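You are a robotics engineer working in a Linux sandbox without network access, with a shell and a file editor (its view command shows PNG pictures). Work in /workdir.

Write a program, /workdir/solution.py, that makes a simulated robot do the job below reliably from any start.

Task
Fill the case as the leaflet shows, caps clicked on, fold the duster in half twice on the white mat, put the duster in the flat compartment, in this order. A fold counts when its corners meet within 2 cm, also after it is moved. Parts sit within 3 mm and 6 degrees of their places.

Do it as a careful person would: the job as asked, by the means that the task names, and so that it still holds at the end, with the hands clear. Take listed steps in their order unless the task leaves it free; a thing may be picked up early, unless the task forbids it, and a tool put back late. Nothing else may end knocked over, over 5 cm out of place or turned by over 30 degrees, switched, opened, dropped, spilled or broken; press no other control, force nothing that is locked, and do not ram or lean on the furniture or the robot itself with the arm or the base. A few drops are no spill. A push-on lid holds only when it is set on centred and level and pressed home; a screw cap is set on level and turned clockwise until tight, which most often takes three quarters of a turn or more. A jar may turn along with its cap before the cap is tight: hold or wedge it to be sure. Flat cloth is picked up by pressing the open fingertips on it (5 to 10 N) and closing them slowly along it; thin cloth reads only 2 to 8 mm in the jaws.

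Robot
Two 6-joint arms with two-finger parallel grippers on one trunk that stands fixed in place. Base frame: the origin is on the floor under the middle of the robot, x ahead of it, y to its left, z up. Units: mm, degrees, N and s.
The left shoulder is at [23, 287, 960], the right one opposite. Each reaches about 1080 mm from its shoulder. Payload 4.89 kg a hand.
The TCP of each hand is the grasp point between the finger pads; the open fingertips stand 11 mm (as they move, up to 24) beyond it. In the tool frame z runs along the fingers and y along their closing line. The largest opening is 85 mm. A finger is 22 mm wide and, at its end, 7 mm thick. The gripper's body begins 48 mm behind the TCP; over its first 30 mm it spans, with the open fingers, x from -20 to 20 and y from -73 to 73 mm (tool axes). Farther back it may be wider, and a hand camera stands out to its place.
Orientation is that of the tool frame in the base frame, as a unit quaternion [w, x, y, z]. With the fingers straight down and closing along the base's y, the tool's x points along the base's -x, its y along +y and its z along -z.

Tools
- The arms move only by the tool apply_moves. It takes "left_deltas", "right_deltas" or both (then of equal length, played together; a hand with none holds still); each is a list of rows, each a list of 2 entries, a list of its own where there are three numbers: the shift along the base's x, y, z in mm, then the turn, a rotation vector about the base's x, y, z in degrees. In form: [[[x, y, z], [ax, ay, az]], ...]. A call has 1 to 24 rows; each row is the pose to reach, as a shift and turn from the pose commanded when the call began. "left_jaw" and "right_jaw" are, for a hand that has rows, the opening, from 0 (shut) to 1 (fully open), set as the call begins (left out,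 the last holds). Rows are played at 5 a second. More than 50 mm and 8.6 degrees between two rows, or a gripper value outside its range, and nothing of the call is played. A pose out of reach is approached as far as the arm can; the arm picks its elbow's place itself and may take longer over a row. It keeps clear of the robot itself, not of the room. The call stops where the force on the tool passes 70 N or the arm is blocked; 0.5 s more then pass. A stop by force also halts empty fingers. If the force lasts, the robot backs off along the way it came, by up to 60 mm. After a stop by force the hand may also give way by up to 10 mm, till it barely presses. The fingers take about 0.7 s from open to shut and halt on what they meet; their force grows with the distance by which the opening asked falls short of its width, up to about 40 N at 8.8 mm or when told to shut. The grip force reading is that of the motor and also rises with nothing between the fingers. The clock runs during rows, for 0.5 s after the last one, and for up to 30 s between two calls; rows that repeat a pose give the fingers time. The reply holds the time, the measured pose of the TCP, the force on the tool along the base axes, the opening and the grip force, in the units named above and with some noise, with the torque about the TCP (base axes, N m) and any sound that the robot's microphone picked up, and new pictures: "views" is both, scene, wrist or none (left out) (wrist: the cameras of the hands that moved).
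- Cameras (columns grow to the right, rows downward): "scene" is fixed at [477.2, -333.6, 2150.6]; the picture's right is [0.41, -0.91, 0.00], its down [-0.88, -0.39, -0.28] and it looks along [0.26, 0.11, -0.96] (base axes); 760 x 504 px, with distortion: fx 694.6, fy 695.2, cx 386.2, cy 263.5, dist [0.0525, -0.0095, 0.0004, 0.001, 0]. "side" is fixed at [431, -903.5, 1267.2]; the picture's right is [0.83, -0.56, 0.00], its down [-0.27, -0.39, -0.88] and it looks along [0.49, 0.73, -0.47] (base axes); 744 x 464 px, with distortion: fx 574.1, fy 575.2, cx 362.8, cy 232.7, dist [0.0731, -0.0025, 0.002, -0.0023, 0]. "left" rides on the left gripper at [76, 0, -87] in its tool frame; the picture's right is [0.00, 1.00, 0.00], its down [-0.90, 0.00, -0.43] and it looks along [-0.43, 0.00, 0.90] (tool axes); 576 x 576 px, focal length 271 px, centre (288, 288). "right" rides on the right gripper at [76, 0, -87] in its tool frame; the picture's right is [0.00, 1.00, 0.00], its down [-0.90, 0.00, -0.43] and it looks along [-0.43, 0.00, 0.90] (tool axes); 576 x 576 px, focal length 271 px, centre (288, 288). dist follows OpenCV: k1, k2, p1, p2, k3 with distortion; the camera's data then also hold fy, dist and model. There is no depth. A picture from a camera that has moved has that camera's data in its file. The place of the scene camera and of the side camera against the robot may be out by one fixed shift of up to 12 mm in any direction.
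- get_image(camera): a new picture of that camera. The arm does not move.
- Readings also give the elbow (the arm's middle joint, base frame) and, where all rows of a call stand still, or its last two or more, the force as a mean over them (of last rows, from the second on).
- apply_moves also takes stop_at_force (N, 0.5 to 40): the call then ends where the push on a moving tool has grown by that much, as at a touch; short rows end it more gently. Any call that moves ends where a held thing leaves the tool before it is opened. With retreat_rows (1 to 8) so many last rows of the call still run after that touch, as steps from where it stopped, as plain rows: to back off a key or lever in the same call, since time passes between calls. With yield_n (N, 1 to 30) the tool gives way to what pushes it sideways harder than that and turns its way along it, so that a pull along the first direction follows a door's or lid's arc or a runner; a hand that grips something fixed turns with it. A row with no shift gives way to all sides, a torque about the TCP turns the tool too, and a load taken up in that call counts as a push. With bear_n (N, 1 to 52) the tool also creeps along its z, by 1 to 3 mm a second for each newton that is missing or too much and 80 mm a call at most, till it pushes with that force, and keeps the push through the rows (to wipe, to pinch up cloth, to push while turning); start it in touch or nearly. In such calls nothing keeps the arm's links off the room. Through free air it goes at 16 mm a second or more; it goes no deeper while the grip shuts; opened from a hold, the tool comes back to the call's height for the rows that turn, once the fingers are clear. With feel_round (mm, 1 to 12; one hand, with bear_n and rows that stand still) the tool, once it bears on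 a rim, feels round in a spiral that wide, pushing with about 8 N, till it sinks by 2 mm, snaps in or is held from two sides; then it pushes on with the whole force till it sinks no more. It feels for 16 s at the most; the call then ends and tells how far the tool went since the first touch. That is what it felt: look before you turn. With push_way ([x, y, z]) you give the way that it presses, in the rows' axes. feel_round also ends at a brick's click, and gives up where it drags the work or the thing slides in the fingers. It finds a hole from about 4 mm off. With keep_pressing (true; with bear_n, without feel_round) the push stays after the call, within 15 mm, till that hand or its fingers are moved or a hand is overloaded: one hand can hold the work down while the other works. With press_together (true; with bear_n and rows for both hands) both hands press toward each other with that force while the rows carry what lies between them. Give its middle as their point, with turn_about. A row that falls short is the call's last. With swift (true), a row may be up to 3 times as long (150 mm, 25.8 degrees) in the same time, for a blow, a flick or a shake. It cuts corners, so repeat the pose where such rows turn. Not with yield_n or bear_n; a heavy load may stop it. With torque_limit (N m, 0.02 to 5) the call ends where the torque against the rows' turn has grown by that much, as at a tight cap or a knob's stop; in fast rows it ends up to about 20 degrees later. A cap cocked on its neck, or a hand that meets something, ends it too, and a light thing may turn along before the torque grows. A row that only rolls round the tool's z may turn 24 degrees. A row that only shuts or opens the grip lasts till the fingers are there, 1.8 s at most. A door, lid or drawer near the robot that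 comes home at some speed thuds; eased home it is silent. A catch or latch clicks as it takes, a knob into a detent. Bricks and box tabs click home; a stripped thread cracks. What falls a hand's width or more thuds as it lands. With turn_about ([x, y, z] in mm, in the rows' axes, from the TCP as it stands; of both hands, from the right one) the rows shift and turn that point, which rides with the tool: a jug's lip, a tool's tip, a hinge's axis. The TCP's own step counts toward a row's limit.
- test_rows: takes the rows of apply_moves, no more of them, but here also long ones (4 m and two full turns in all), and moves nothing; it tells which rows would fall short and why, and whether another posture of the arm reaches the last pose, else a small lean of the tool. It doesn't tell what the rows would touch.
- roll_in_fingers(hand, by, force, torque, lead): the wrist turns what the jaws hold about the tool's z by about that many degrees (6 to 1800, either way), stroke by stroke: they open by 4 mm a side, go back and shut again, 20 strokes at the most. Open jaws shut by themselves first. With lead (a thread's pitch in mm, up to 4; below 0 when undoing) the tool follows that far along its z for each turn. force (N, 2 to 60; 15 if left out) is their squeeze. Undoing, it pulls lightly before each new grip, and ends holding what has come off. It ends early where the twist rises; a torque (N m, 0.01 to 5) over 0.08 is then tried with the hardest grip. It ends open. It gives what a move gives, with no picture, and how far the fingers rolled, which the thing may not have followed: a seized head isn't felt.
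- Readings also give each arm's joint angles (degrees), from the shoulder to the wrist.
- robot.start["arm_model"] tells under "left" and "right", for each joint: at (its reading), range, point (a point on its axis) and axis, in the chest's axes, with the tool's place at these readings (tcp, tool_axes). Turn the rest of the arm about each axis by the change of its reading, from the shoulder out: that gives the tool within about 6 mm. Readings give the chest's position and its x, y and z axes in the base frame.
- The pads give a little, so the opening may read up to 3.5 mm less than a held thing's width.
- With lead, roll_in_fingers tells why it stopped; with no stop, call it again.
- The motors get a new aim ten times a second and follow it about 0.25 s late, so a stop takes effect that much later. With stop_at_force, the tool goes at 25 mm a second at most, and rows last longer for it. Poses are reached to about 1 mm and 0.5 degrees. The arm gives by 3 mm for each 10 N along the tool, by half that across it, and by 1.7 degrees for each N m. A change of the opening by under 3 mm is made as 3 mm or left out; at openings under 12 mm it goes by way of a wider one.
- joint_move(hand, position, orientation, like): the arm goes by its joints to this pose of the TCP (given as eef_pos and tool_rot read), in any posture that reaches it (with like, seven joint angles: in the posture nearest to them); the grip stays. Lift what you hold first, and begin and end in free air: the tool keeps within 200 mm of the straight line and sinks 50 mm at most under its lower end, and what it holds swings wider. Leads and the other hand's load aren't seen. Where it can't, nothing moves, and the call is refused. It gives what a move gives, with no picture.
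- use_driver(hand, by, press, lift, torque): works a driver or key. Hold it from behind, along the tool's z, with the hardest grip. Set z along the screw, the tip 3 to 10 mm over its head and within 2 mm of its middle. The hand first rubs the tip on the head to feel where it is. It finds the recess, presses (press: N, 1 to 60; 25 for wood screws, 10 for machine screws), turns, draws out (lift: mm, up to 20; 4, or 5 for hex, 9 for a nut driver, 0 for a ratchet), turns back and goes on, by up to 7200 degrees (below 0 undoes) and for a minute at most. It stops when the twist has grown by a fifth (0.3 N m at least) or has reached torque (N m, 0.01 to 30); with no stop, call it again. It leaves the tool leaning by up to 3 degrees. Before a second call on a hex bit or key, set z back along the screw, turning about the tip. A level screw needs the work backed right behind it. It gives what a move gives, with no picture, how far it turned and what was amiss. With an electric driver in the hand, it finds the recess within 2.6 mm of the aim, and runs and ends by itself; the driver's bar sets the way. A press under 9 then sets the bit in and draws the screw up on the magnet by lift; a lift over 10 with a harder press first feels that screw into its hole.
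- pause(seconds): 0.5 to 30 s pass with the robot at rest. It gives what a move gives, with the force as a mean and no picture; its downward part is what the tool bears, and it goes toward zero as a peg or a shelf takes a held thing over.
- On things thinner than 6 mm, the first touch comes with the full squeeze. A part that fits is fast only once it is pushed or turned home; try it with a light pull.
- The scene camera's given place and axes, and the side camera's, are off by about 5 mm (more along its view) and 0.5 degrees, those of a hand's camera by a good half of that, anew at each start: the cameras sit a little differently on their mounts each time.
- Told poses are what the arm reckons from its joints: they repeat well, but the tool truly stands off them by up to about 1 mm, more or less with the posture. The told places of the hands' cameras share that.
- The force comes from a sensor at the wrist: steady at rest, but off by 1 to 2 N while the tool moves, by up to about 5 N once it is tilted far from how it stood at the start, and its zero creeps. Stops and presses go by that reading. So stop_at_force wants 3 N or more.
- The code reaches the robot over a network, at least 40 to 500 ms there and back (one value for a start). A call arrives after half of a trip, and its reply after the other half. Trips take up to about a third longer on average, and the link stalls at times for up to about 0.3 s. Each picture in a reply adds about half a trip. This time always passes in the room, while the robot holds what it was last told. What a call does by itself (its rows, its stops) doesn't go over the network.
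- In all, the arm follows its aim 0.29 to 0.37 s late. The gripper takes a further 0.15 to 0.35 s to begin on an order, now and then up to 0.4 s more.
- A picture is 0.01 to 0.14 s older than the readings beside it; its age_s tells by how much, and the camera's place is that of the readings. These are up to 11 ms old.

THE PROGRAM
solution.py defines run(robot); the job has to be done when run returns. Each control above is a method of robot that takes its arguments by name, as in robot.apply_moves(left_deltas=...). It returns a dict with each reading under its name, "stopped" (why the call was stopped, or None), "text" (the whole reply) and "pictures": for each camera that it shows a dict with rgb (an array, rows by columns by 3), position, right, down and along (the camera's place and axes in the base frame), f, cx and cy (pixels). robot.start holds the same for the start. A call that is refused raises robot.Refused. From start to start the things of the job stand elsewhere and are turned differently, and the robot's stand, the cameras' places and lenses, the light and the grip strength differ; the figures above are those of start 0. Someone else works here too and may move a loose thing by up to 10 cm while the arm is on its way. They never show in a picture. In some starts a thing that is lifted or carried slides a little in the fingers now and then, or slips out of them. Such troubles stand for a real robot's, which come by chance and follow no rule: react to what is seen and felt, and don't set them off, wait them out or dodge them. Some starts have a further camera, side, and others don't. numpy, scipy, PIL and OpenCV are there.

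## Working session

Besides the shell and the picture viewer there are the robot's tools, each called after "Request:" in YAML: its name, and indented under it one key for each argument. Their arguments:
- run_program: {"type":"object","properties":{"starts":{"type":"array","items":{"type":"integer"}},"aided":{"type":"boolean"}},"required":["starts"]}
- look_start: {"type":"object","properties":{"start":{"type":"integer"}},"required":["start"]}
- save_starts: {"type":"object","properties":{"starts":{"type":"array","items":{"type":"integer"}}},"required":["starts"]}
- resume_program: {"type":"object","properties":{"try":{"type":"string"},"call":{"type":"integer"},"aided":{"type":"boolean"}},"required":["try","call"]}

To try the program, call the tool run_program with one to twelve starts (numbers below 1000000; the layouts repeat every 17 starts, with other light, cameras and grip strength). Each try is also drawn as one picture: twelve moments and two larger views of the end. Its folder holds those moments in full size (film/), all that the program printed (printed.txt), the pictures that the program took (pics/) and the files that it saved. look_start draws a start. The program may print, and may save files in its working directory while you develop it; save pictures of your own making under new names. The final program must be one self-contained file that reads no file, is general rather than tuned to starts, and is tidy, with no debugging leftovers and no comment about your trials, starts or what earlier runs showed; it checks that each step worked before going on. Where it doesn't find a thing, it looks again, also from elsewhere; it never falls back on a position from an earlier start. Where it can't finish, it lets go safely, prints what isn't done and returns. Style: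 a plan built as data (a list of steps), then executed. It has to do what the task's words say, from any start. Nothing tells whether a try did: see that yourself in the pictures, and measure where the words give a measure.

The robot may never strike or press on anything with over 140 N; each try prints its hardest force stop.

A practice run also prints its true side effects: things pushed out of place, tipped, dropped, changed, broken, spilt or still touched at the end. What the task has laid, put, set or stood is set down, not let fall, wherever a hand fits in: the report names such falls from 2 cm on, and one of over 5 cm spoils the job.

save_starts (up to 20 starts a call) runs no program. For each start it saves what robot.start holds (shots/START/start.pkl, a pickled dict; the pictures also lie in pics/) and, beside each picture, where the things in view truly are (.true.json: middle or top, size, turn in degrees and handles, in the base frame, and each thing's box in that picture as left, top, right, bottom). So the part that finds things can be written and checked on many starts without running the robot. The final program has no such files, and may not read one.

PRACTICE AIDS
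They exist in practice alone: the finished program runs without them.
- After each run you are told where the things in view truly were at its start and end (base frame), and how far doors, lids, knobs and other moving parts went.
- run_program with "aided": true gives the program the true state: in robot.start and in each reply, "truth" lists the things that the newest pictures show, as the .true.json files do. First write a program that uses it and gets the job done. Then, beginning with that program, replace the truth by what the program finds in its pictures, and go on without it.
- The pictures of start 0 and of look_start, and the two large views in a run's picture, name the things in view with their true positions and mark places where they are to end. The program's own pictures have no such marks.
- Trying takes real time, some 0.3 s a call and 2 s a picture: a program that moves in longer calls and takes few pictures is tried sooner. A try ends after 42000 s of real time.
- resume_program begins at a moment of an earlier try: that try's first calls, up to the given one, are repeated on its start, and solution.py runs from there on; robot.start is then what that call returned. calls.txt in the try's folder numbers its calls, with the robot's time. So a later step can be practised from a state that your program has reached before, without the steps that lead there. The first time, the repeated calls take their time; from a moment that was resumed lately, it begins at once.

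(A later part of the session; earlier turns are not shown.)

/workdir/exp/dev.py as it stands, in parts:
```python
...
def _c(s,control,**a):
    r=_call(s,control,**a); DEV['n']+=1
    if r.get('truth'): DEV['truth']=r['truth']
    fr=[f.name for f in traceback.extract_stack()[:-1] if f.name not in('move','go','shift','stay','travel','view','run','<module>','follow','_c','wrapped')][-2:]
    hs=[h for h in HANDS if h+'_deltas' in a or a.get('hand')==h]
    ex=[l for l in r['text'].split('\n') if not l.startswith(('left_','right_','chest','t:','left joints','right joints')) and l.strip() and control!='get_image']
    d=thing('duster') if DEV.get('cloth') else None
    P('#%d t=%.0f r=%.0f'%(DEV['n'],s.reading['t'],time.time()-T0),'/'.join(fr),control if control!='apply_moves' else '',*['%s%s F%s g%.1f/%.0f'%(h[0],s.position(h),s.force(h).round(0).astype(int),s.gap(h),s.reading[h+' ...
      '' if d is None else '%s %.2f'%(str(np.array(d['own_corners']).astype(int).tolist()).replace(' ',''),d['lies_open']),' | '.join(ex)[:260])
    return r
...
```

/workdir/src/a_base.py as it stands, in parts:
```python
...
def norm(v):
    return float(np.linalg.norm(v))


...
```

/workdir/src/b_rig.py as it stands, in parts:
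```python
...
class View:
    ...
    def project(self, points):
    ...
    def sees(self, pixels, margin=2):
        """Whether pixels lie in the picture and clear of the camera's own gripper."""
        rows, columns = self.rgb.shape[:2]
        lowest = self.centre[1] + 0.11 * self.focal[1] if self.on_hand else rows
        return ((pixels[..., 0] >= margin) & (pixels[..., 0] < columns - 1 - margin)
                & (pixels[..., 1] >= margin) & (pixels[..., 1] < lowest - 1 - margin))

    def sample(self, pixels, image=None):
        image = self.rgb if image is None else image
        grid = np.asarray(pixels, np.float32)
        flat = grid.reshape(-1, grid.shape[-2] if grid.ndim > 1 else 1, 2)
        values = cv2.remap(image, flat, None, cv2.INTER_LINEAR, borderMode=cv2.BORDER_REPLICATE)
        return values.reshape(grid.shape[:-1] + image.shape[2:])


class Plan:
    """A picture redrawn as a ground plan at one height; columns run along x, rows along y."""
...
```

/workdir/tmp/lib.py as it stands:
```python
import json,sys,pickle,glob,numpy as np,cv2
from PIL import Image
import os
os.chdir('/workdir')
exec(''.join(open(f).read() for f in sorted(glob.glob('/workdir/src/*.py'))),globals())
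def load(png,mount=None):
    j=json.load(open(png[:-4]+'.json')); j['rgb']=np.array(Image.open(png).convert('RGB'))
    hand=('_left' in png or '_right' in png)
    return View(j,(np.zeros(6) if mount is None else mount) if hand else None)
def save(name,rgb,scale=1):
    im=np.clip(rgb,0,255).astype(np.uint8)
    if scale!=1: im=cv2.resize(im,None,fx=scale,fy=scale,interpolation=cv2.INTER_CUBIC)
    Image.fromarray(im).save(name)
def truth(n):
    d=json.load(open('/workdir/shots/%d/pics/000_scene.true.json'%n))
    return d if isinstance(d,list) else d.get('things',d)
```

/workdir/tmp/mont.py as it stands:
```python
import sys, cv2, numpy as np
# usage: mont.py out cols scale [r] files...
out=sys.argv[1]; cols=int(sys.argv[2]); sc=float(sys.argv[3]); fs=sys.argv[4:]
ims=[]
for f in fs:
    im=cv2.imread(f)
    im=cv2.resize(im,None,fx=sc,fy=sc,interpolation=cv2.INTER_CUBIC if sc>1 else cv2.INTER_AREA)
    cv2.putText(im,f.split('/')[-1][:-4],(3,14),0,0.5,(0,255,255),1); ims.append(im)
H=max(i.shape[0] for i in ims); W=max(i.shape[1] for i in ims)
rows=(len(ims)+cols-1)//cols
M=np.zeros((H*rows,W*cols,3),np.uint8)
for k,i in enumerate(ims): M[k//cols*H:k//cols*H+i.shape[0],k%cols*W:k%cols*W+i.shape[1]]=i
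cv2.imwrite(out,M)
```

```bash
cd /workdir && cut -c1-230 runs/008_start0/log.txt | sed -n '16,75p;128,165p'
```

```text
===== tube None lean 16 yaws 1 11 src [1026. -401.  740.] tgt [1001.9 -243.2  745. ]
#15 t=25 r=59 _run_module_as_main/_run_code  r[1023.  -401.3  889.6] F[0 0 0] g85.2/0  
#16 t=25 r=60 _run_code/snap get_image  
#17 t=27 r=64 _run_module_as_main/_run_code  r[1023.9 -401.2  813.8] F[0 0 0] g53.2/0  
#18 t=28 r=67 _run_module_as_main/_run_code  r[1022.8 -400.4  804.9] F[0 0 0] g53.2/0  
#19 t=31 r=73 _run_module_as_main/_run_code  r[1022.8 -400.7  805.5] F[0 0 0] g38.1/40  
#20 t=32 r=78 _run_module_as_main/_run_code  r[1023.3 -400.8  920.3] F[ 0  0 -1] g38.1/40  
#21 t=34 r=83 _run_module_as_main/_run_code  r[ 999.5 -243.9  920.2] F[ 0  0 -2] g38.1/39  
#22 t=34 r=85 _run_code/snap get_image  
held [([1003.0, -243.0, 894.0], 1)]
#23 t=36 r=90 _run_module_as_main/_run_code  r[ 999.3 -243.9  833.3] F[ 0  1 -1] g38.1/40  
#24 t=38 r=94 _run_module_as_main/_run_code  r[ 999.6 -243.5  827.4] F[0 0 1] g38.1/40  stopped in row 1 (right hand): the force on the tool changed by as much as was asked; the commanded pose now lies on the row's line, as far al
left to go [ 0.4  0.2 17. ]
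#25 t=45 r=119 _run_module_as_main/_run_code  r[ 996.8 -243.6  810.5] F[-3 -1  2] g38.1/40  the right tool went since the first touch: [-2.3, 0.1, -16.9] | stopped in row 1 (right hand): it sank and bears again, or is held from tw
left to go [-2.4  0.1  0.1]
#26 t=47 r=124 _run_module_as_main/_run_code  r[ 996.8 -243.6  810.4] F[0 0 0] g47.9/0  
#27 t=49 r=127 _run_module_as_main/_run_code  r[ 999.3 -243.8  889.5] F[0 0 0] g47.9/0  
#28 t=49 r=128 _run_code/snap get_image  
now [([1000.0, -243.0, 784.0], 0)]
===== bottle None lean 28 yaws 5 -34 src [ 706. -368.  740.] tgt [1008.3 -182.3  745. ]
#29 t=52 r=134 _run_module_as_main/_run_code  r[ 701.  -368.7  890.1] F[0 1 1] g84.8/0  
#30 t=52 r=136 _run_code/snap get_image  
#31 t=54 r=141 _run_module_as_main/_run_code  r[ 701.3 -368.1  805.9] F[0 0 1] g40.8/0  
#32 t=56 r=143 _run_module_as_main/_run_code  r[ 700.8 -368.6  797.2] F[0 1 1] g40.8/0  
#33 t=57 r=148 _run_module_as_main/_run_code  r[ 700.8 -368.5  797.4] F[0 1 1] g25.7/40  
#34 t=59 r=154 _run_module_as_main/_run_code  r[ 700.5 -368.6  912.4] F[0 0 0] g25.7/40  
#35 t=62 r=163 _run_module_as_main/_run_code  r[1003.9 -178.9  913.1] F[0 0 0] g25.7/40  
#36 t=62 r=165 _run_code/snap get_image  
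held [([1009.0, -182.0, 896.0], 2)]
#37 t=64 r=171 _run_module_as_main/_run_code  r[1004.4 -179.6  825.3] F[ 0  0 -1] g25.7/40  
#38 t=65 r=177 _run_module_as_main/_run_code  r[1003.9 -179.6  819.1] F[0 0 1] g25.7/40  stopped in row 1 (right hand): the force on the tool changed by as much as was asked; the commanded pose now lies on the row's line, as far a
left to go [-0.1 -0.2 16.4]
#39 t=72 r=203 _run_module_as_main/_run_code  r[1001.1 -178.6  802. ] F[0 0 1] g25.7/40  the right tool went since the first touch: [-2.5, 0.7, -17.2] | stopped in row 1 (right hand): it sank and bears again, or is held from two s
left to go [-2.9  0.8 -0.7]
#40 t=74 r=208 _run_module_as_main/_run_code  r[1001.2 -178.7  800.8] F[1 0 0] g35.2/0  
#41 t=76 r=212 _run_module_as_main/_run_code  r[1003.7 -179.9  890.2] F[ 0  0 -1] g35.2/0  
#42 t=76 r=213 _run_code/snap get_image  
now [([1006.0, -182.0, 785.0], 0)]
===== blower None lean 32 yaws -6 -23 src [ 855. -508.  740.] tgt [1014.7 -121.3  745. ]
#43 t=79 r=219 _run_module_as_main/_run_code  r[ 850.6 -507.   890.3] F[0 1 0] g85.2/0  
#44 t=79 r=221 _run_code/snap get_image  
#45 t=81 r=225 _run_module_as_main/_run_code  r[ 850.  -507.7  797.7] F[0 0 1] g59.2/0  
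#46 t=82 r=228 _run_module_as_main/_run_code  r[ 850.6 -507.2  789.4] F[0 1 1] g59.2/0  
#47 t=84 r=233 _run_module_as_main/_run_code  r[ 850.4 -507.2  790.6] F[0 0 3] g36.0/39  
#48 t=86 r=238 _run_module_as_main/_run_code  r[ 850.7 -507.6  903.6] F[0 0 0] g36.0/40  
#49 t=89 r=249 _run_module_as_main/_run_code  r[1010.1 -119.4  904.6] F[0 0 0] g36.0/39  
#50 t=89 r=251 _run_code/snap get_image  
held [([1014.0, -122.0, 905.0], 3)]
#51 t=91 r=257 _run_module_as_main/_run_code  r[1010.4 -119.5  817.2] F[1 0 0] g36.0/39  
#52 t=93 r=262 _run_module_as_main/_run_code  r[1010.3 -119.3  812.3] F[1 0 1] g36.0/40  stopped in row 1 (right hand): the force on the tool changed by as much as was asked; the commanded pose now lies on the row's line, as far a
left to go [-0.   0.2 17.7]
#53 t=98 r=280 _run_module_as_main/_run_code  r[1009.3 -118.1  795.6] F[ 0 -1  3] g36.0/40  the right tool went since the first touch: [-0.8, 1.3, -16.7] | stopped in row 1 (right hand): it sank and bears again, or is held from tw
left to go [-1.   1.4  1. ]
#54 t=99 r=285 _run_module_as_main/_run_code  r[1009.3 -118.2  794.4] F[0 0 0] g54.1/0  
#55 t=101 r=289 _run_module_as_main/_run_code  r[1010.8 -119.9  890.6] F[0 0 0] g54.1/0  
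#56 t=101 r=290 _run_code/snap get_image  
now [([1013.0, -120.0, 796.0], 0)]
===== blue eyepiece None lean 0 yaws 20 12 src [ 667. -198.  740.] tgt [ 937.8 -236.5  745. ]
#57 t=104 r=295 _run_module_as_main/_run_code  r[ 666.4 -198.   890.2] F[ 0  0 -1] g85.2/0  
#58 t=104 r=297 _run_code/snap get_image  
#98 t=179 r=537 _run_code/snap get_image  
now [([948.0, -113.0, 776.0], 0)]
===== teal cap bottle lean 16 yaws 5 14 src [ 984. -344.  740.] tgt [1006. -182.  815.]
#99 t=182 r=544 _run_module_as_main/_run_code  r[ 979.4 -344.5  889.9] F[0 0 0] g85.2/0  
#100 t=182 r=545 _run_code/snap get_image  
#101 t=184 r=551 _run_module_as_main/_run_code  r[ 980.3 -343.8  813.9] F[0 0 0] g36.0/0  
#102 t=184 r=552 _run_code/snap get_image  
#103 t=186 r=555 _run_module_as_main/_run_code  r[ 979.8 -344.1  776.4] F[0 0 1] g36.0/0  
#104 t=187 r=558 _run_module_as_main/_run_code  r[ 979.7 -344.3  768.2] F[0 1 1] g36.0/0  
#105 t=189 r=561 _run_module_as_main/_run_code  r[ 979.7 -344.3  768.1] F[0 0 1] g21.9/39  
#106 t=190 r=568 _run_module_as_main/_run_code  r[ 979.5 -344.3  889.2] F[0 0 0] g21.9/40  
#107 t=192 r=574 _run_module_as_main/_run_code  r[1002.2 -183.1  890.6] F[0 1 0] g21.9/39  
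#108 t=192 r=575 _run_code/snap get_image  
held [([1007.0, -182.0, 870.0], 2)]
#109 t=194 r=580 _run_module_as_main/_run_code  r[1001.7 -183.4  858.6] F[0 0 0] g21.9/40  
#110 t=196 r=590 _run_module_as_main/_run_code  r[1002.3 -182.8  843.2] F[0 0 2] g21.9/40  stopped in row 1 (right hand): the force on the tool changed by as much as was asked; the commanded pose now lies on the row's line, as far
left to go [ 0.4  0.2 -0.1]
#111 t=198 r=599 _run_module_as_main/_run_code  r[1002.3 -182.8  842.8] F[ 0  1 13] g21.9/39  
left to go [ 0.4  0.2 -0.5]
#112 t=199 r=607 _run_module_as_main/_run_code  r[1003.3 -182.3  841.4] F[-2  0 28] g21.9/40  heard: snap
left to go [ 1.4  0.7 -1.9]
#113 t=201 r=617 _run_module_as_main/_run_code  r[1003.8 -182.3  829.8] F[-2  1 34] g21.6/40  
left to go [  1.9   0.7 -13.5]
#114 t=204 r=626 _run_module_as_main/_run_code  r[1003.9 -182.2  830.3] F[0 0 0] g30.8/0  
#115 t=205 r=629 _run_module_as_main/_run_code  r[ 999.9 -183.4  865.7] F[0 0 0] g30.8/0  
#116 t=205 r=631 _run_code/snap get_image  
now [([1007.0, -182.0, 821.0], 0)]
===== green cap tube lean 12 yaws -5 19 src [ 992. -506.  740.] tgt [1000. -243.  813.]
#117 t=208 r=638 _run_module_as_main/_run_code  r[ 989.2 -506.2  890.3] F[0 0 0] g85.2/0  
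#118 t=208 r=640 _run_code/snap get_image  
#119 t=210 r=644 _run_module_as_main/_run_code  r[ 989.2 -505.6  810.7] F[0 0 0] g59.2/0  
#120 t=210 r=646 _run_code/snap get_image  
#121 t=212 r=649 _run_module_as_main/_run_code  r[ 989.  -505.5  773.1] F[0 0 0] g59.2/0  
#122 t=213 r=652 _run_module_as_main/_run_code  r[ 989.6 -506.4  766.8] F[0 0 0] g59.2/0  
#123 t=215 r=659 _run_module_as_main/_run_code  r[ 989.5 -506.3  766.7] F[0 0 0] g45.2/39  
#124 t=217 r=663 _run_module_as_main/_run_code  r[ 989.7 -505.5  889.2] F[0 0 0] g45.2/39  
#125 t=219 r=670 _run_module_as_main/_run_code  r[ 997.  -243.6  889.8] F[0 0 0] g45.2/39  
#126 t=219 r=672 _run_code/snap get_image  
```

```bash
cd /workdir && grep -n -A22 "===== blower" runs/008_start14/log.txt | cut -c1-300; grep -h -i -E "click|sound|left the|MOVED" runs/008_start{1,14}/log.txt | cut -c1-260
```

```text
54:===== blower None lean 28 yaws 17 -26 src [ 802. -199.  740.] tgt [900.   56.6 745. ]
55-#43 t=71 r=196 _run_module_as_main/_run_code  r[ 798.7 -200.   890.4] F[1 0 0] g84.8/0  
56-#44 t=71 r=198 _run_code/snap get_image  
57-#45 t=73 r=201 _run_module_as_main/_run_code  r[ 797.8 -201.   798.3] F[ 1 -1  0] g58.8/0  
58-#46 t=74 r=204 _run_module_as_main/_run_code  r[ 798.1 -199.5  789.6] F[ 1 -1  0] g58.8/0  
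59-#47 t=76 r=210 _run_module_as_main/_run_code  r[ 797.6 -199.8  790.8] F[ 0 -1  3] g36.0/33  
60-#48 t=78 r=215 _run_module_as_main/_run_code  r[ 798.6 -199.9  903.7] F[ 1 -1 -2] g36.0/32  
61-#49 t=80 r=222 _run_module_as_main/_run_code  r[895.7  58.3 904.4] F[ 1 -1 -1] g36.0/32  
62-#50 t=80 r=224 _run_code/snap get_image  
63-held [([900.0, 57.0, 906.0], 1)]
64-#51 t=82 r=228 _run_module_as_main/_run_code  r[896.5  58.  818.5] F[ 1 -1 -1] g36.0/32  
65-#52 t=83 r=233 _run_module_as_main/_run_code  r[896.4  58.3 812.8] F[ 0 -1  1] g36.0/32  stopped in row 1 (right hand): the force on the tool changed by as much as was asked; the commanded pose now lies on the row's line, as far along as the tool got
66-left to go [ 0.1 -0.1 17.9]
67-#53 t=100 r=294 _run_module_as_main/_run_code  r[885.8  57.2 812.7] F[ 2 -6  8] g36.0/32  the right tool went since the first touch: [-10.5, -1.2, 0.0]
68-left to go [-10.5  -1.2  17.8]
69-#54 t=102 r=300 _run_module_as_main/_run_code  r[885.7  57.3 812.7] F[ 1 -1  0] g54.0/0  
70-#55 t=103 r=304 _run_module_as_main/_run_code  r[895.   60.4 884.3] F[ 0 -1 -1] g54.0/0  
71-#56 t=103 r=305 _run_code/snap get_image  
72-now [([971.0, 53.0, 764.0], 83)]
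73-===== blue eyepiece None lean 0 yaws 17 25 src [ 729. -210.  740.] tgt [829.2 -62.5 745. ]
74-#57 t=106 r=311 _run_module_as_main/_run_code  r[ 728.9 -209.8  891.1] F[0 0 0] g85.2/0  
75-#58 t=106 r=313 _run_code/snap get_image  
76-#59 t=108 r=316 _run_module_as_main/_run_code  r[ 728.7 -210.1  803.5] F[0 0 0] g51.2/0  
```

```bash
cd /workdir && sed -i "s/'wrapped')/'wrapped','_run_module_as_main','_run_code','snap')/" exp/dev.py && for s in 0 1 14; do echo S$s; grep -E "=====|left to go|heard|since the first|now|held" runs/008_start$s/log.txt | sed -e 's/_run_module_as_main\/_run_code//' | cut -c1-170 | awk '/=====/{printf "\n%s %s %s %s %s %s %s:", $2,$3,$4,$5,$6,$7,$8; next} /left to go/{gsub("left to go",""); gsub(/ +/," "); printf "%s",$0; next} /heard/{match($0,/F\[[^]]*\]/); f=substr($0,RSTART,RLENGTH); match($0,/heard.*/); printf " <%s %s>", f, substr($0,RSTART,RLENGTH); next}'; echo; done; grep -h "g[0-9.]*/[34]" runs/008_start1/log.txt | grep -o "g[0-9.]*/" | sort | uniq -c; grep -A3 "#112" runs/008_start0/calls.txt | head; sed -n 110,114p runs/008_start0/calls.txt | cut -c1-250
```

```text
S0

tube None lean 16 yaws 1 11: [ 0.4 0.2 17. ] [-2.4 0.1 0.1]
bottle None lean 28 yaws 5 -34: [-0.1 -0.2 16.4] [-2.9 0.8 -0.7]
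blower None lean 32 yaws -6 -23: [-0. 0.2 17.7] [-1. 1.4 1. ]
blue eyepiece None lean 0 yaws 20: [-0.1 0.4 16.9] [-3.1 0.3 -0.1]
yellow eyepiece None lean 4 yaws 1: [ 0.6 0.4 17.3] [-2.6 1.2 -0. ]
red eyepiece None lean 8 yaws 6: [ 0.5 0.4 17.1] [-2.4 2. 0. ]
teal cap bottle lean 16 yaws 5: [ 0.4 0.2 -0.1] [ 0.4 0.2 -0.5] <F[-2  0 28] heard: snap> [ 1.4 0.7 -1.9] [ 1.9 0.7 -13.5]
green cap tube lean 12 yaws -5: [-0. 0.1 1.2] <F[-2  0 12] heard: snap> [-0. 0.1 0.1] [ 0.5 -0.1 -0.3] [ 1.6 0.4 -17.8]
white cap blue eyepiece lean 0 yaws: [ 0.2 -0.3 0.1] <F[-1  0 14] heard: snap> [ 0.4 0.2 -1.1] [ 0.9 -0.1 -2.2] [ 2.1 0.5 -15.4]
white cap yellow eyepiece lean 4 yaws: [-0.1 0.5 -0.4] <F[-2  0 13] heard: snap> [-0. 0.8 -1.6] [ 0.5 0.9 -2.1] [ 1.5 1.2 -18.8]
white cap red eyepiece lean 8 yaws: [ 0.3 -0.1 -0.4] [ 0.9 0.3 -0.8] <F[-4  0 27] heard: snap> [ 1.2 0.5 -2.1] [ 2.1 1.1 -13.9]
S1

tube None lean 0 yaws 26 25: [ 0.5 -0.2 17.1] [-2.9 -0.3 -0.1]
bottle None lean 0 yaws 19 61: [-0.4 0.1 17.1] [-2.4 1.3 -0.1]
blower None lean 28 yaws 13 65: [ 0. 0.8 16.1] [-1.2 0.5 0.5]
blue eyepiece None lean 0 yaws 5: [ 0.4 -0.4 17.5] [-2.7 0.3 0.3]
yellow eyepiece None lean 0 yaws 18: [-0.3 -0.5 17.4] [-3.5 0.1 0.2]
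red eyepiece None lean 4 yaws 23: [ 0.6 0.1 16.8] [-3.6 0.1 -0.6]
teal cap bottle lean 0 yaws 4: [0.1 0.1 0.1] <F[-1  0 13] heard: snap> [ 0.6 0.1 -1.4] [ 1.6 0.4 -3.6] [ 2.3 0.9 -14.1]
green cap tube lean 0 yaws 14: [ 0. -0.2 0.6] [0.4 0.1 0.1] <F[-4 -1 29] heard: snap> [ 0.9 0.4 -1. ] [ 2. 1. -13.3]
white cap blue eyepiece lean 0 yaws: [ 0.3 -0.2 0.3] [ 0.6 -0.2 -0.1] <F[-3  0 24] heard: snap> [ 1.1 0.4 -3.9] [ 2.3 0.8 -20.5]
white cap yellow eyepiece lean 0 yaws: [ 0.2 -0.5 8.5] [0.4 0.2 0.3] [ 1.1 0.6 -4.5] <F[-3  0 31] heard: snap> [ 1.3 1.3 -16.8]
white cap red eyepiece lean 0 yaws: [0.3 0. 0.6] [0.7 0.2 0.1] <F[-4  1 23] heard: snap> [ 0.9 0.9 -5.3] [ 1.8 1.9 -17.1]
S14

tube None lean 0 yaws 11 23: [-0.2 -0.1 17. ] [-3.3 0.5 0.1]
bottle None lean 20 yaws 20 74: [ 0.7 0.2 16.7] [-2.7 1. -0.4]
blower None lean 28 yaws 17 -26: [ 0.1 -0.1 17.9] [-10.5 -1.2 17.8]
blue eyepiece None lean 0 yaws 17: [-0.2 -0.2 16.9] [-3. 0.6 -0.6]
yellow eyepiece None lean 0 yaws 10: [-0.1 0.3 17.1] [-2.4 1.6 -0.4]
red eyepiece None lean 4 yaws 7: [-0.1 0.2 16.9] [-0.5 2.7 0.6]
teal cap bottle lean 8 yaws -1: [-0.1 0.2 0.2] [ 0.4 0.1 -0.2] <F[-1 -1 24] heard: snap> [ 1.3 0. -5.1] [ 1.7 0.5 -16. ]
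green cap tube lean 0 yaws 15: [-0.1 0. 0.5] [0.1 0.1 0. ] <F[-2 -1 22] heard: snap> [ 0.8 0.3 -7.1] [ 1.1 0.7 -33.4]
white cap blue eyepiece lean 8 yaws: [0.3 0.1 1.1] [0.5 0.2 0.7] <F[-3 -1 22] heard: snap> [ 1. 0.8 -5.3] [ 2.2 1.4 -26.8]
white cap yellow eyepiece lean 12 yaws: [-0.2 0. 0.6] <F[-1 -1 14] heard: snap> [-0.1 0.4 -0.6] [ 0.4 0.8 -6.3] [ 1.1 1.3 -28. ]
white cap red eyepiece lean 4 yaws: [0.5 0.1 9.3] [ 0.7 -0.1 0.7] <F[-3 -2 22] heard: snap> [ 1.4 0.2 -5.5] [ 1.9 0.9 -27.7]
      1 g21.4/
      7 g22.1/
      6 g26.1/
     18 g37.0/
      8 g37.3/
     10 g37.6/
     18 g38.0/
      1 g44.9/
      7 g45.2/
110 196.0 s apply_moves
111 197.7 s apply_moves
112 199.4 s apply_moves
113 201.2 s apply_moves
114 203.5 s apply_moves
```

```bash
cd /workdir
ls runs/008_start0/pics/*.png | head -60 | xargs -n1 basename | tr '\n' ' '; python3 tmp/mont.py tmp/a.png 4 0.8 $(ls runs/008_start0/pics/*_right.png | sed -n '2,13p')
```

```text
000_left.png 000_right.png 000_scene.png 000_side.png 002_scene.png 004_right.png 007_right.png 009_right.png 012_right.png 014_right.png 017_right.png 019_right.png 027_right.png 035_right.png 038_right.png 045_right.png 053_right.png 056_right.png 063_right.png 071_right.png 074_right.png 081_right.png 089_right.png 091_right.png 099_right.png 106_right.png 108_right.png 115_right.png 123_right.png 125_right.png 127_right.png 134_right.png 143_right.png 145_right.png 148_right.png 154_right.png 163_right.png 166_right.png 168_right.png 174_right.png 183_right.png 186_right.png 188_right.png 194_right.png 203_right.png 205_right.png 207_right.png 214_right.png 223_right.png 225_right.png 
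```

View /workdir/tmp/a.png

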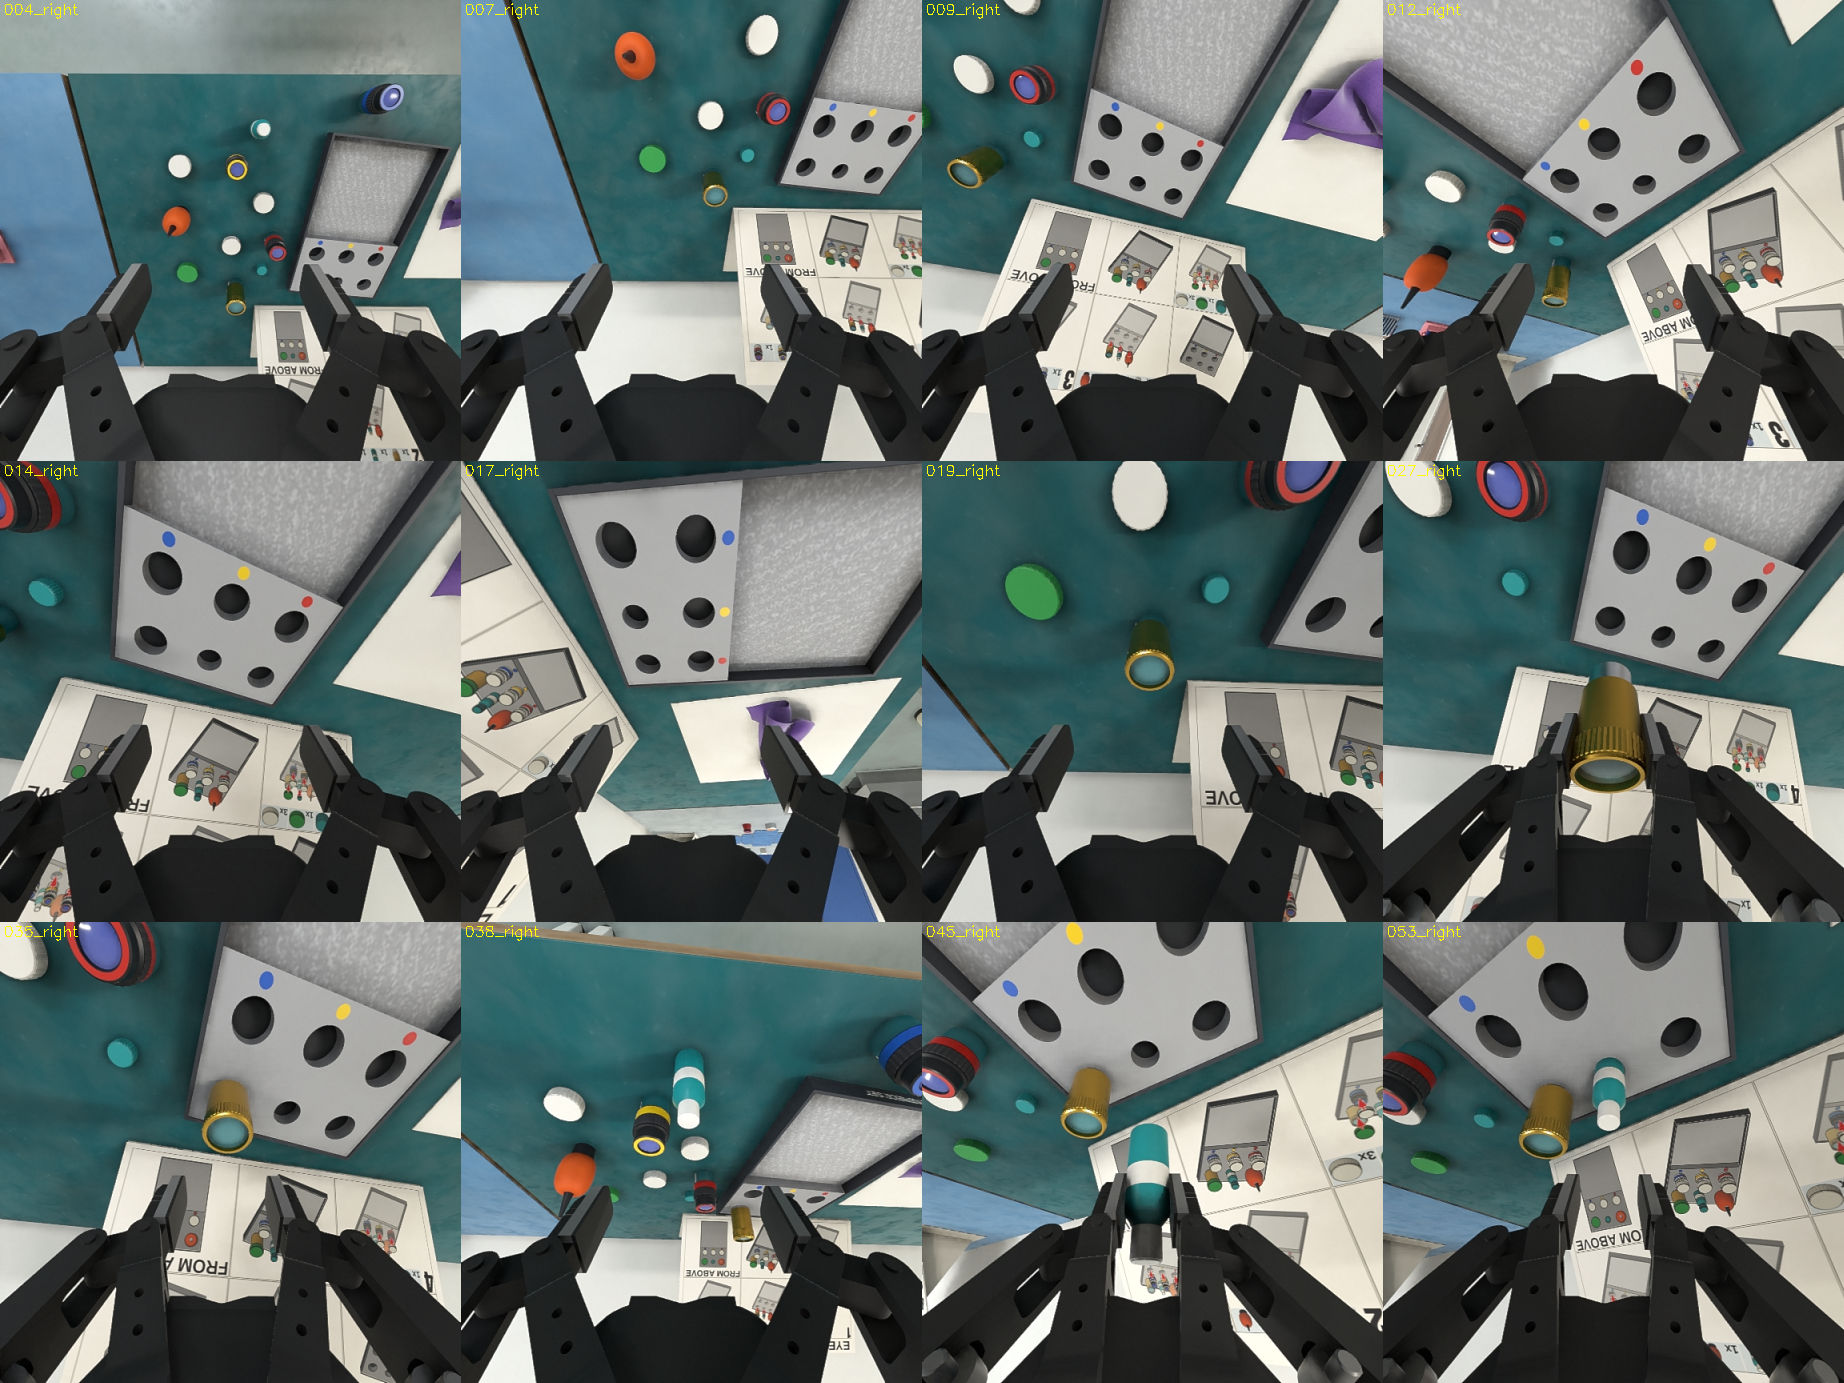

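```bash
cd /workdir && cat >> tmp/lib.py <<'EOF'
NAMES={'red eyepiece':'red eyepiece','yellow eyepiece':'yellow eyepiece','blue eyepiece':'blue eyepiece','brass extender tube':'tube','lens fluid bottle':'bottle','orange dust blower':'blower','white eye cap':'white cap','green tube cap':'green cap','teal bottle cap':'teal cap'}
def shots(run):
    """(tag,view,info) for each dev snap of a run"""
    pk=sorted(glob.glob(run+'/t[0-9]*.pkl')); im=[f for f in sorted(glob.glob(run+'/pics/*.png')) if '/000_' not in f]
    assert len(pk)==len(im),(len(pk),len(im))
    for a,b in zip(pk,im):
        d=pickle.load(open(a,'rb')); d['png']=b; yield d['tag'],load(b),d
EOF
cat > tmp/t4.py <<'EOF'
exec(open('/workdir/tmp/lib.py').read())
rows=[]
for run in ['runs/008_start0','runs/008_start1','runs/008_start14']:
    tiles=[]
    for tag,v,d in shots(run):
        if tag.startswith('above'):
            name=tag[6:]
            ts=[t for t in d['truth'] if NAMES.get(t['name'])==name and t['foot_top_z'][0]<742]
            t=min(ts,key=lambda t:norm(np.array(t['centre'][:2])-d['pos'][:2]))
            z=t['foot_top_z'][1] if name!='blower' else 782
            p=Plan(v,t['centre'],32,z,0.4); im=p.rgb.copy()
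            for r in (10,20): cv2.circle(im,(80,80),int(r/0.4),(255,0,255),1)
            tiles.append(im)
    rows.append(np.hstack(tiles))
save('tmp/a.png',np.vstack(rows))
EOF
python3 tmp/t4.py
```

```text
(no output)
```

View /workdir/tmp/a.png

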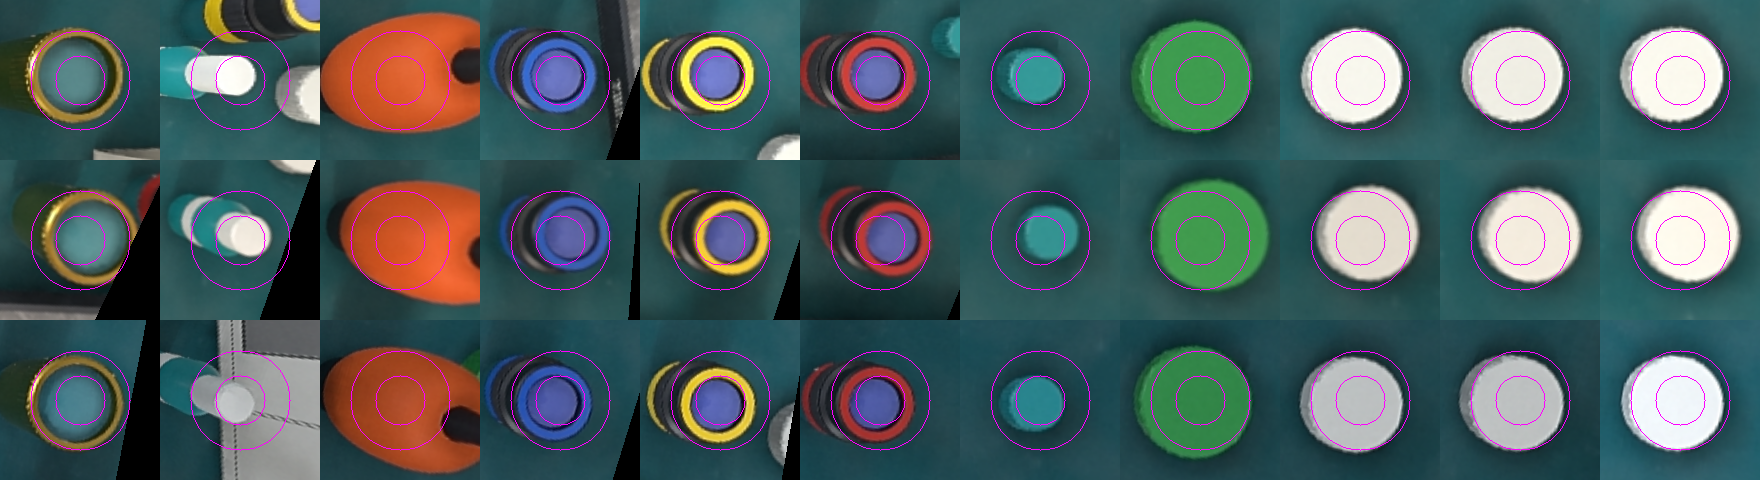

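```bash
cd /workdir && cat > tmp/t5.py <<'EOF'
exec(open('/workdir/tmp/lib.py').read())
S={}
def add(k,v,pts):
    px=v.project(pts)
    if not v.sees(px).all(): return
    c=v.sample(px[None],v.rgb.astype(np.float32))[0]
    hsv=cv2.cvtColor((c/255)[None].astype(np.float32),cv2.COLOR_RGB2HSV)[0]
    i=np.argsort(hsv[:,1]*hsv[:,2] if 'white' not in k else hsv[:,2])[int(len(hsv)*0.75)]
    S.setdefault(k,[]).append(hsv[i])
def ring(c,z,rs): 
    a=np.linspace(0,6.28,16)
    return np.array([[c[0]+r*np.cos(t),c[1]+r*np.sin(t),z] for r in rs for t in a])
def views():
    for run in ['runs/008_start0','runs/008_start1','runs/008_start14']:
        for tag,v,d in shots(run):
            if not tag.startswith(('carry','scene')): yield v,d['truth']
    for n in range(17):
        for cam in ('left','right'):
            yield load('shots/%d/pics/000_%s.png'%(n,cam)),json.load(open('shots/%d/pics/000_%s.true.json'%(n,cam)))['things']
for v,T in views():
    for t in T:
        n=NAMES.get(t['name'])
        if not n or t['foot_top_z'][0]>742 or t['tilt']>5: continue
        c=t['centre']; z=t['foot_top_z'][1]
        if 'eyep' in n: add(n,v,ring(c,z,[11,13,15])); add('lens',v,ring(c,z,[1,3]))
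        elif n=='tube': add(n,v,ring(c,z,[16,18,19])); add('glass',v,ring(c,z-3,[1,4]))
        elif n=='blower': add(n,v,ring(c,780,[12]))
        elif n=='bottle': add('bottle white',v,ring(c,z,[2,4])); add(n,v,ring(c,765,[4,10]))
        else: add(n,v,ring(c,z,[2,5])); add('table',v,ring(c,740,[36]))
for k,a in S.items():
    a=np.array(a); a[:,0]=(a[:,0]+30)%360-30
    print('%-16s n=%3d'%(k,len(a)),' hue',np.percentile(a[:,0],[2,10,50,90,98]).round(),' sat',np.percentile(a[:,1],[2,10,50,90,98]).round(2),' val',np.percentile(a[:,2],[2,10,50,90,98]).round(2))
EOF
python3 tmp/t5.py
```

```text
yellow eyepiece  n= 21  hue [ 44.  45.  49.  59. 235.]  sat [0.4  0.47 0.61 0.69 0.7 ]  val [0.6  0.68 0.86 0.96 0.98]
lens             n= 67  hue [228. 230. 233. 235. 237.]  sat [0.31 0.4  0.44 0.52 0.54]  val [0.52 0.59 0.68 0.74 0.81]
blue eyepiece    n= 16  hue [216. 219. 223. 227. 227.]  sat [0.39 0.56 0.66 0.74 0.78]  val [0.34 0.46 0.63 0.79 0.81]
bottle white     n= 16  hue [ 29.  38.  64. 192. 197.]  sat [0.02 0.02 0.04 0.08 0.12]  val [0.76 0.8  0.94 1.   1.  ]
bottle           n= 19  hue [176. 176. 183. 187. 190.]  sat [0.24 0.48 0.75 0.8  0.83]  val [0.27 0.36 0.49 0.58 0.66]
blower           n= 14  hue [16. 16. 17. 17. 18.]  sat [0.74 0.75 0.78 0.85 0.85]  val [0.53 0.66 0.76 0.9  0.91]
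white cap        n=104  hue [ 24.  38.  48. 193. 204.]  sat [0.01 0.02 0.05 0.09 0.09]  val [0.72 0.76 0.92 0.98 1.  ]
table            n=130  hue [155. 181. 184. 190. 190.]  sat [0.42 0.48 0.57 0.65 0.68]  val [0.27 0.29 0.35 0.41 0.45]
red eyepiece     n= 22  hue [-18.  -2.   1. 212. 235.]  sat [0.41 0.44 0.58 0.71 0.71]  val [0.46 0.49 0.63 0.79 0.81]
tube             n= 13  hue [ 38.  41.  45. 156. 186.]  sat [0.35 0.36 0.51 0.58 0.6 ]  val [0.3  0.34 0.49 0.63 0.67]
glass            n= 15  hue [178. 181. 185. 193. 193.]  sat [0.33 0.35 0.38 0.47 0.51]  val [0.5  0.51 0.55 0.59 0.6 ]
green cap        n= 38  hue [126. 127. 131. 136. 137.]  sat [0.51 0.55 0.59 0.62 0.63]  val [0.5  0.52 0.6  0.63 0.65]
teal cap         n= 39  hue [177. 179. 180. 186. 187.]  sat [0.57 0.61 0.65 0.7  0.72]  val [0.46 0.54 0.58 0.65 0.67]
```

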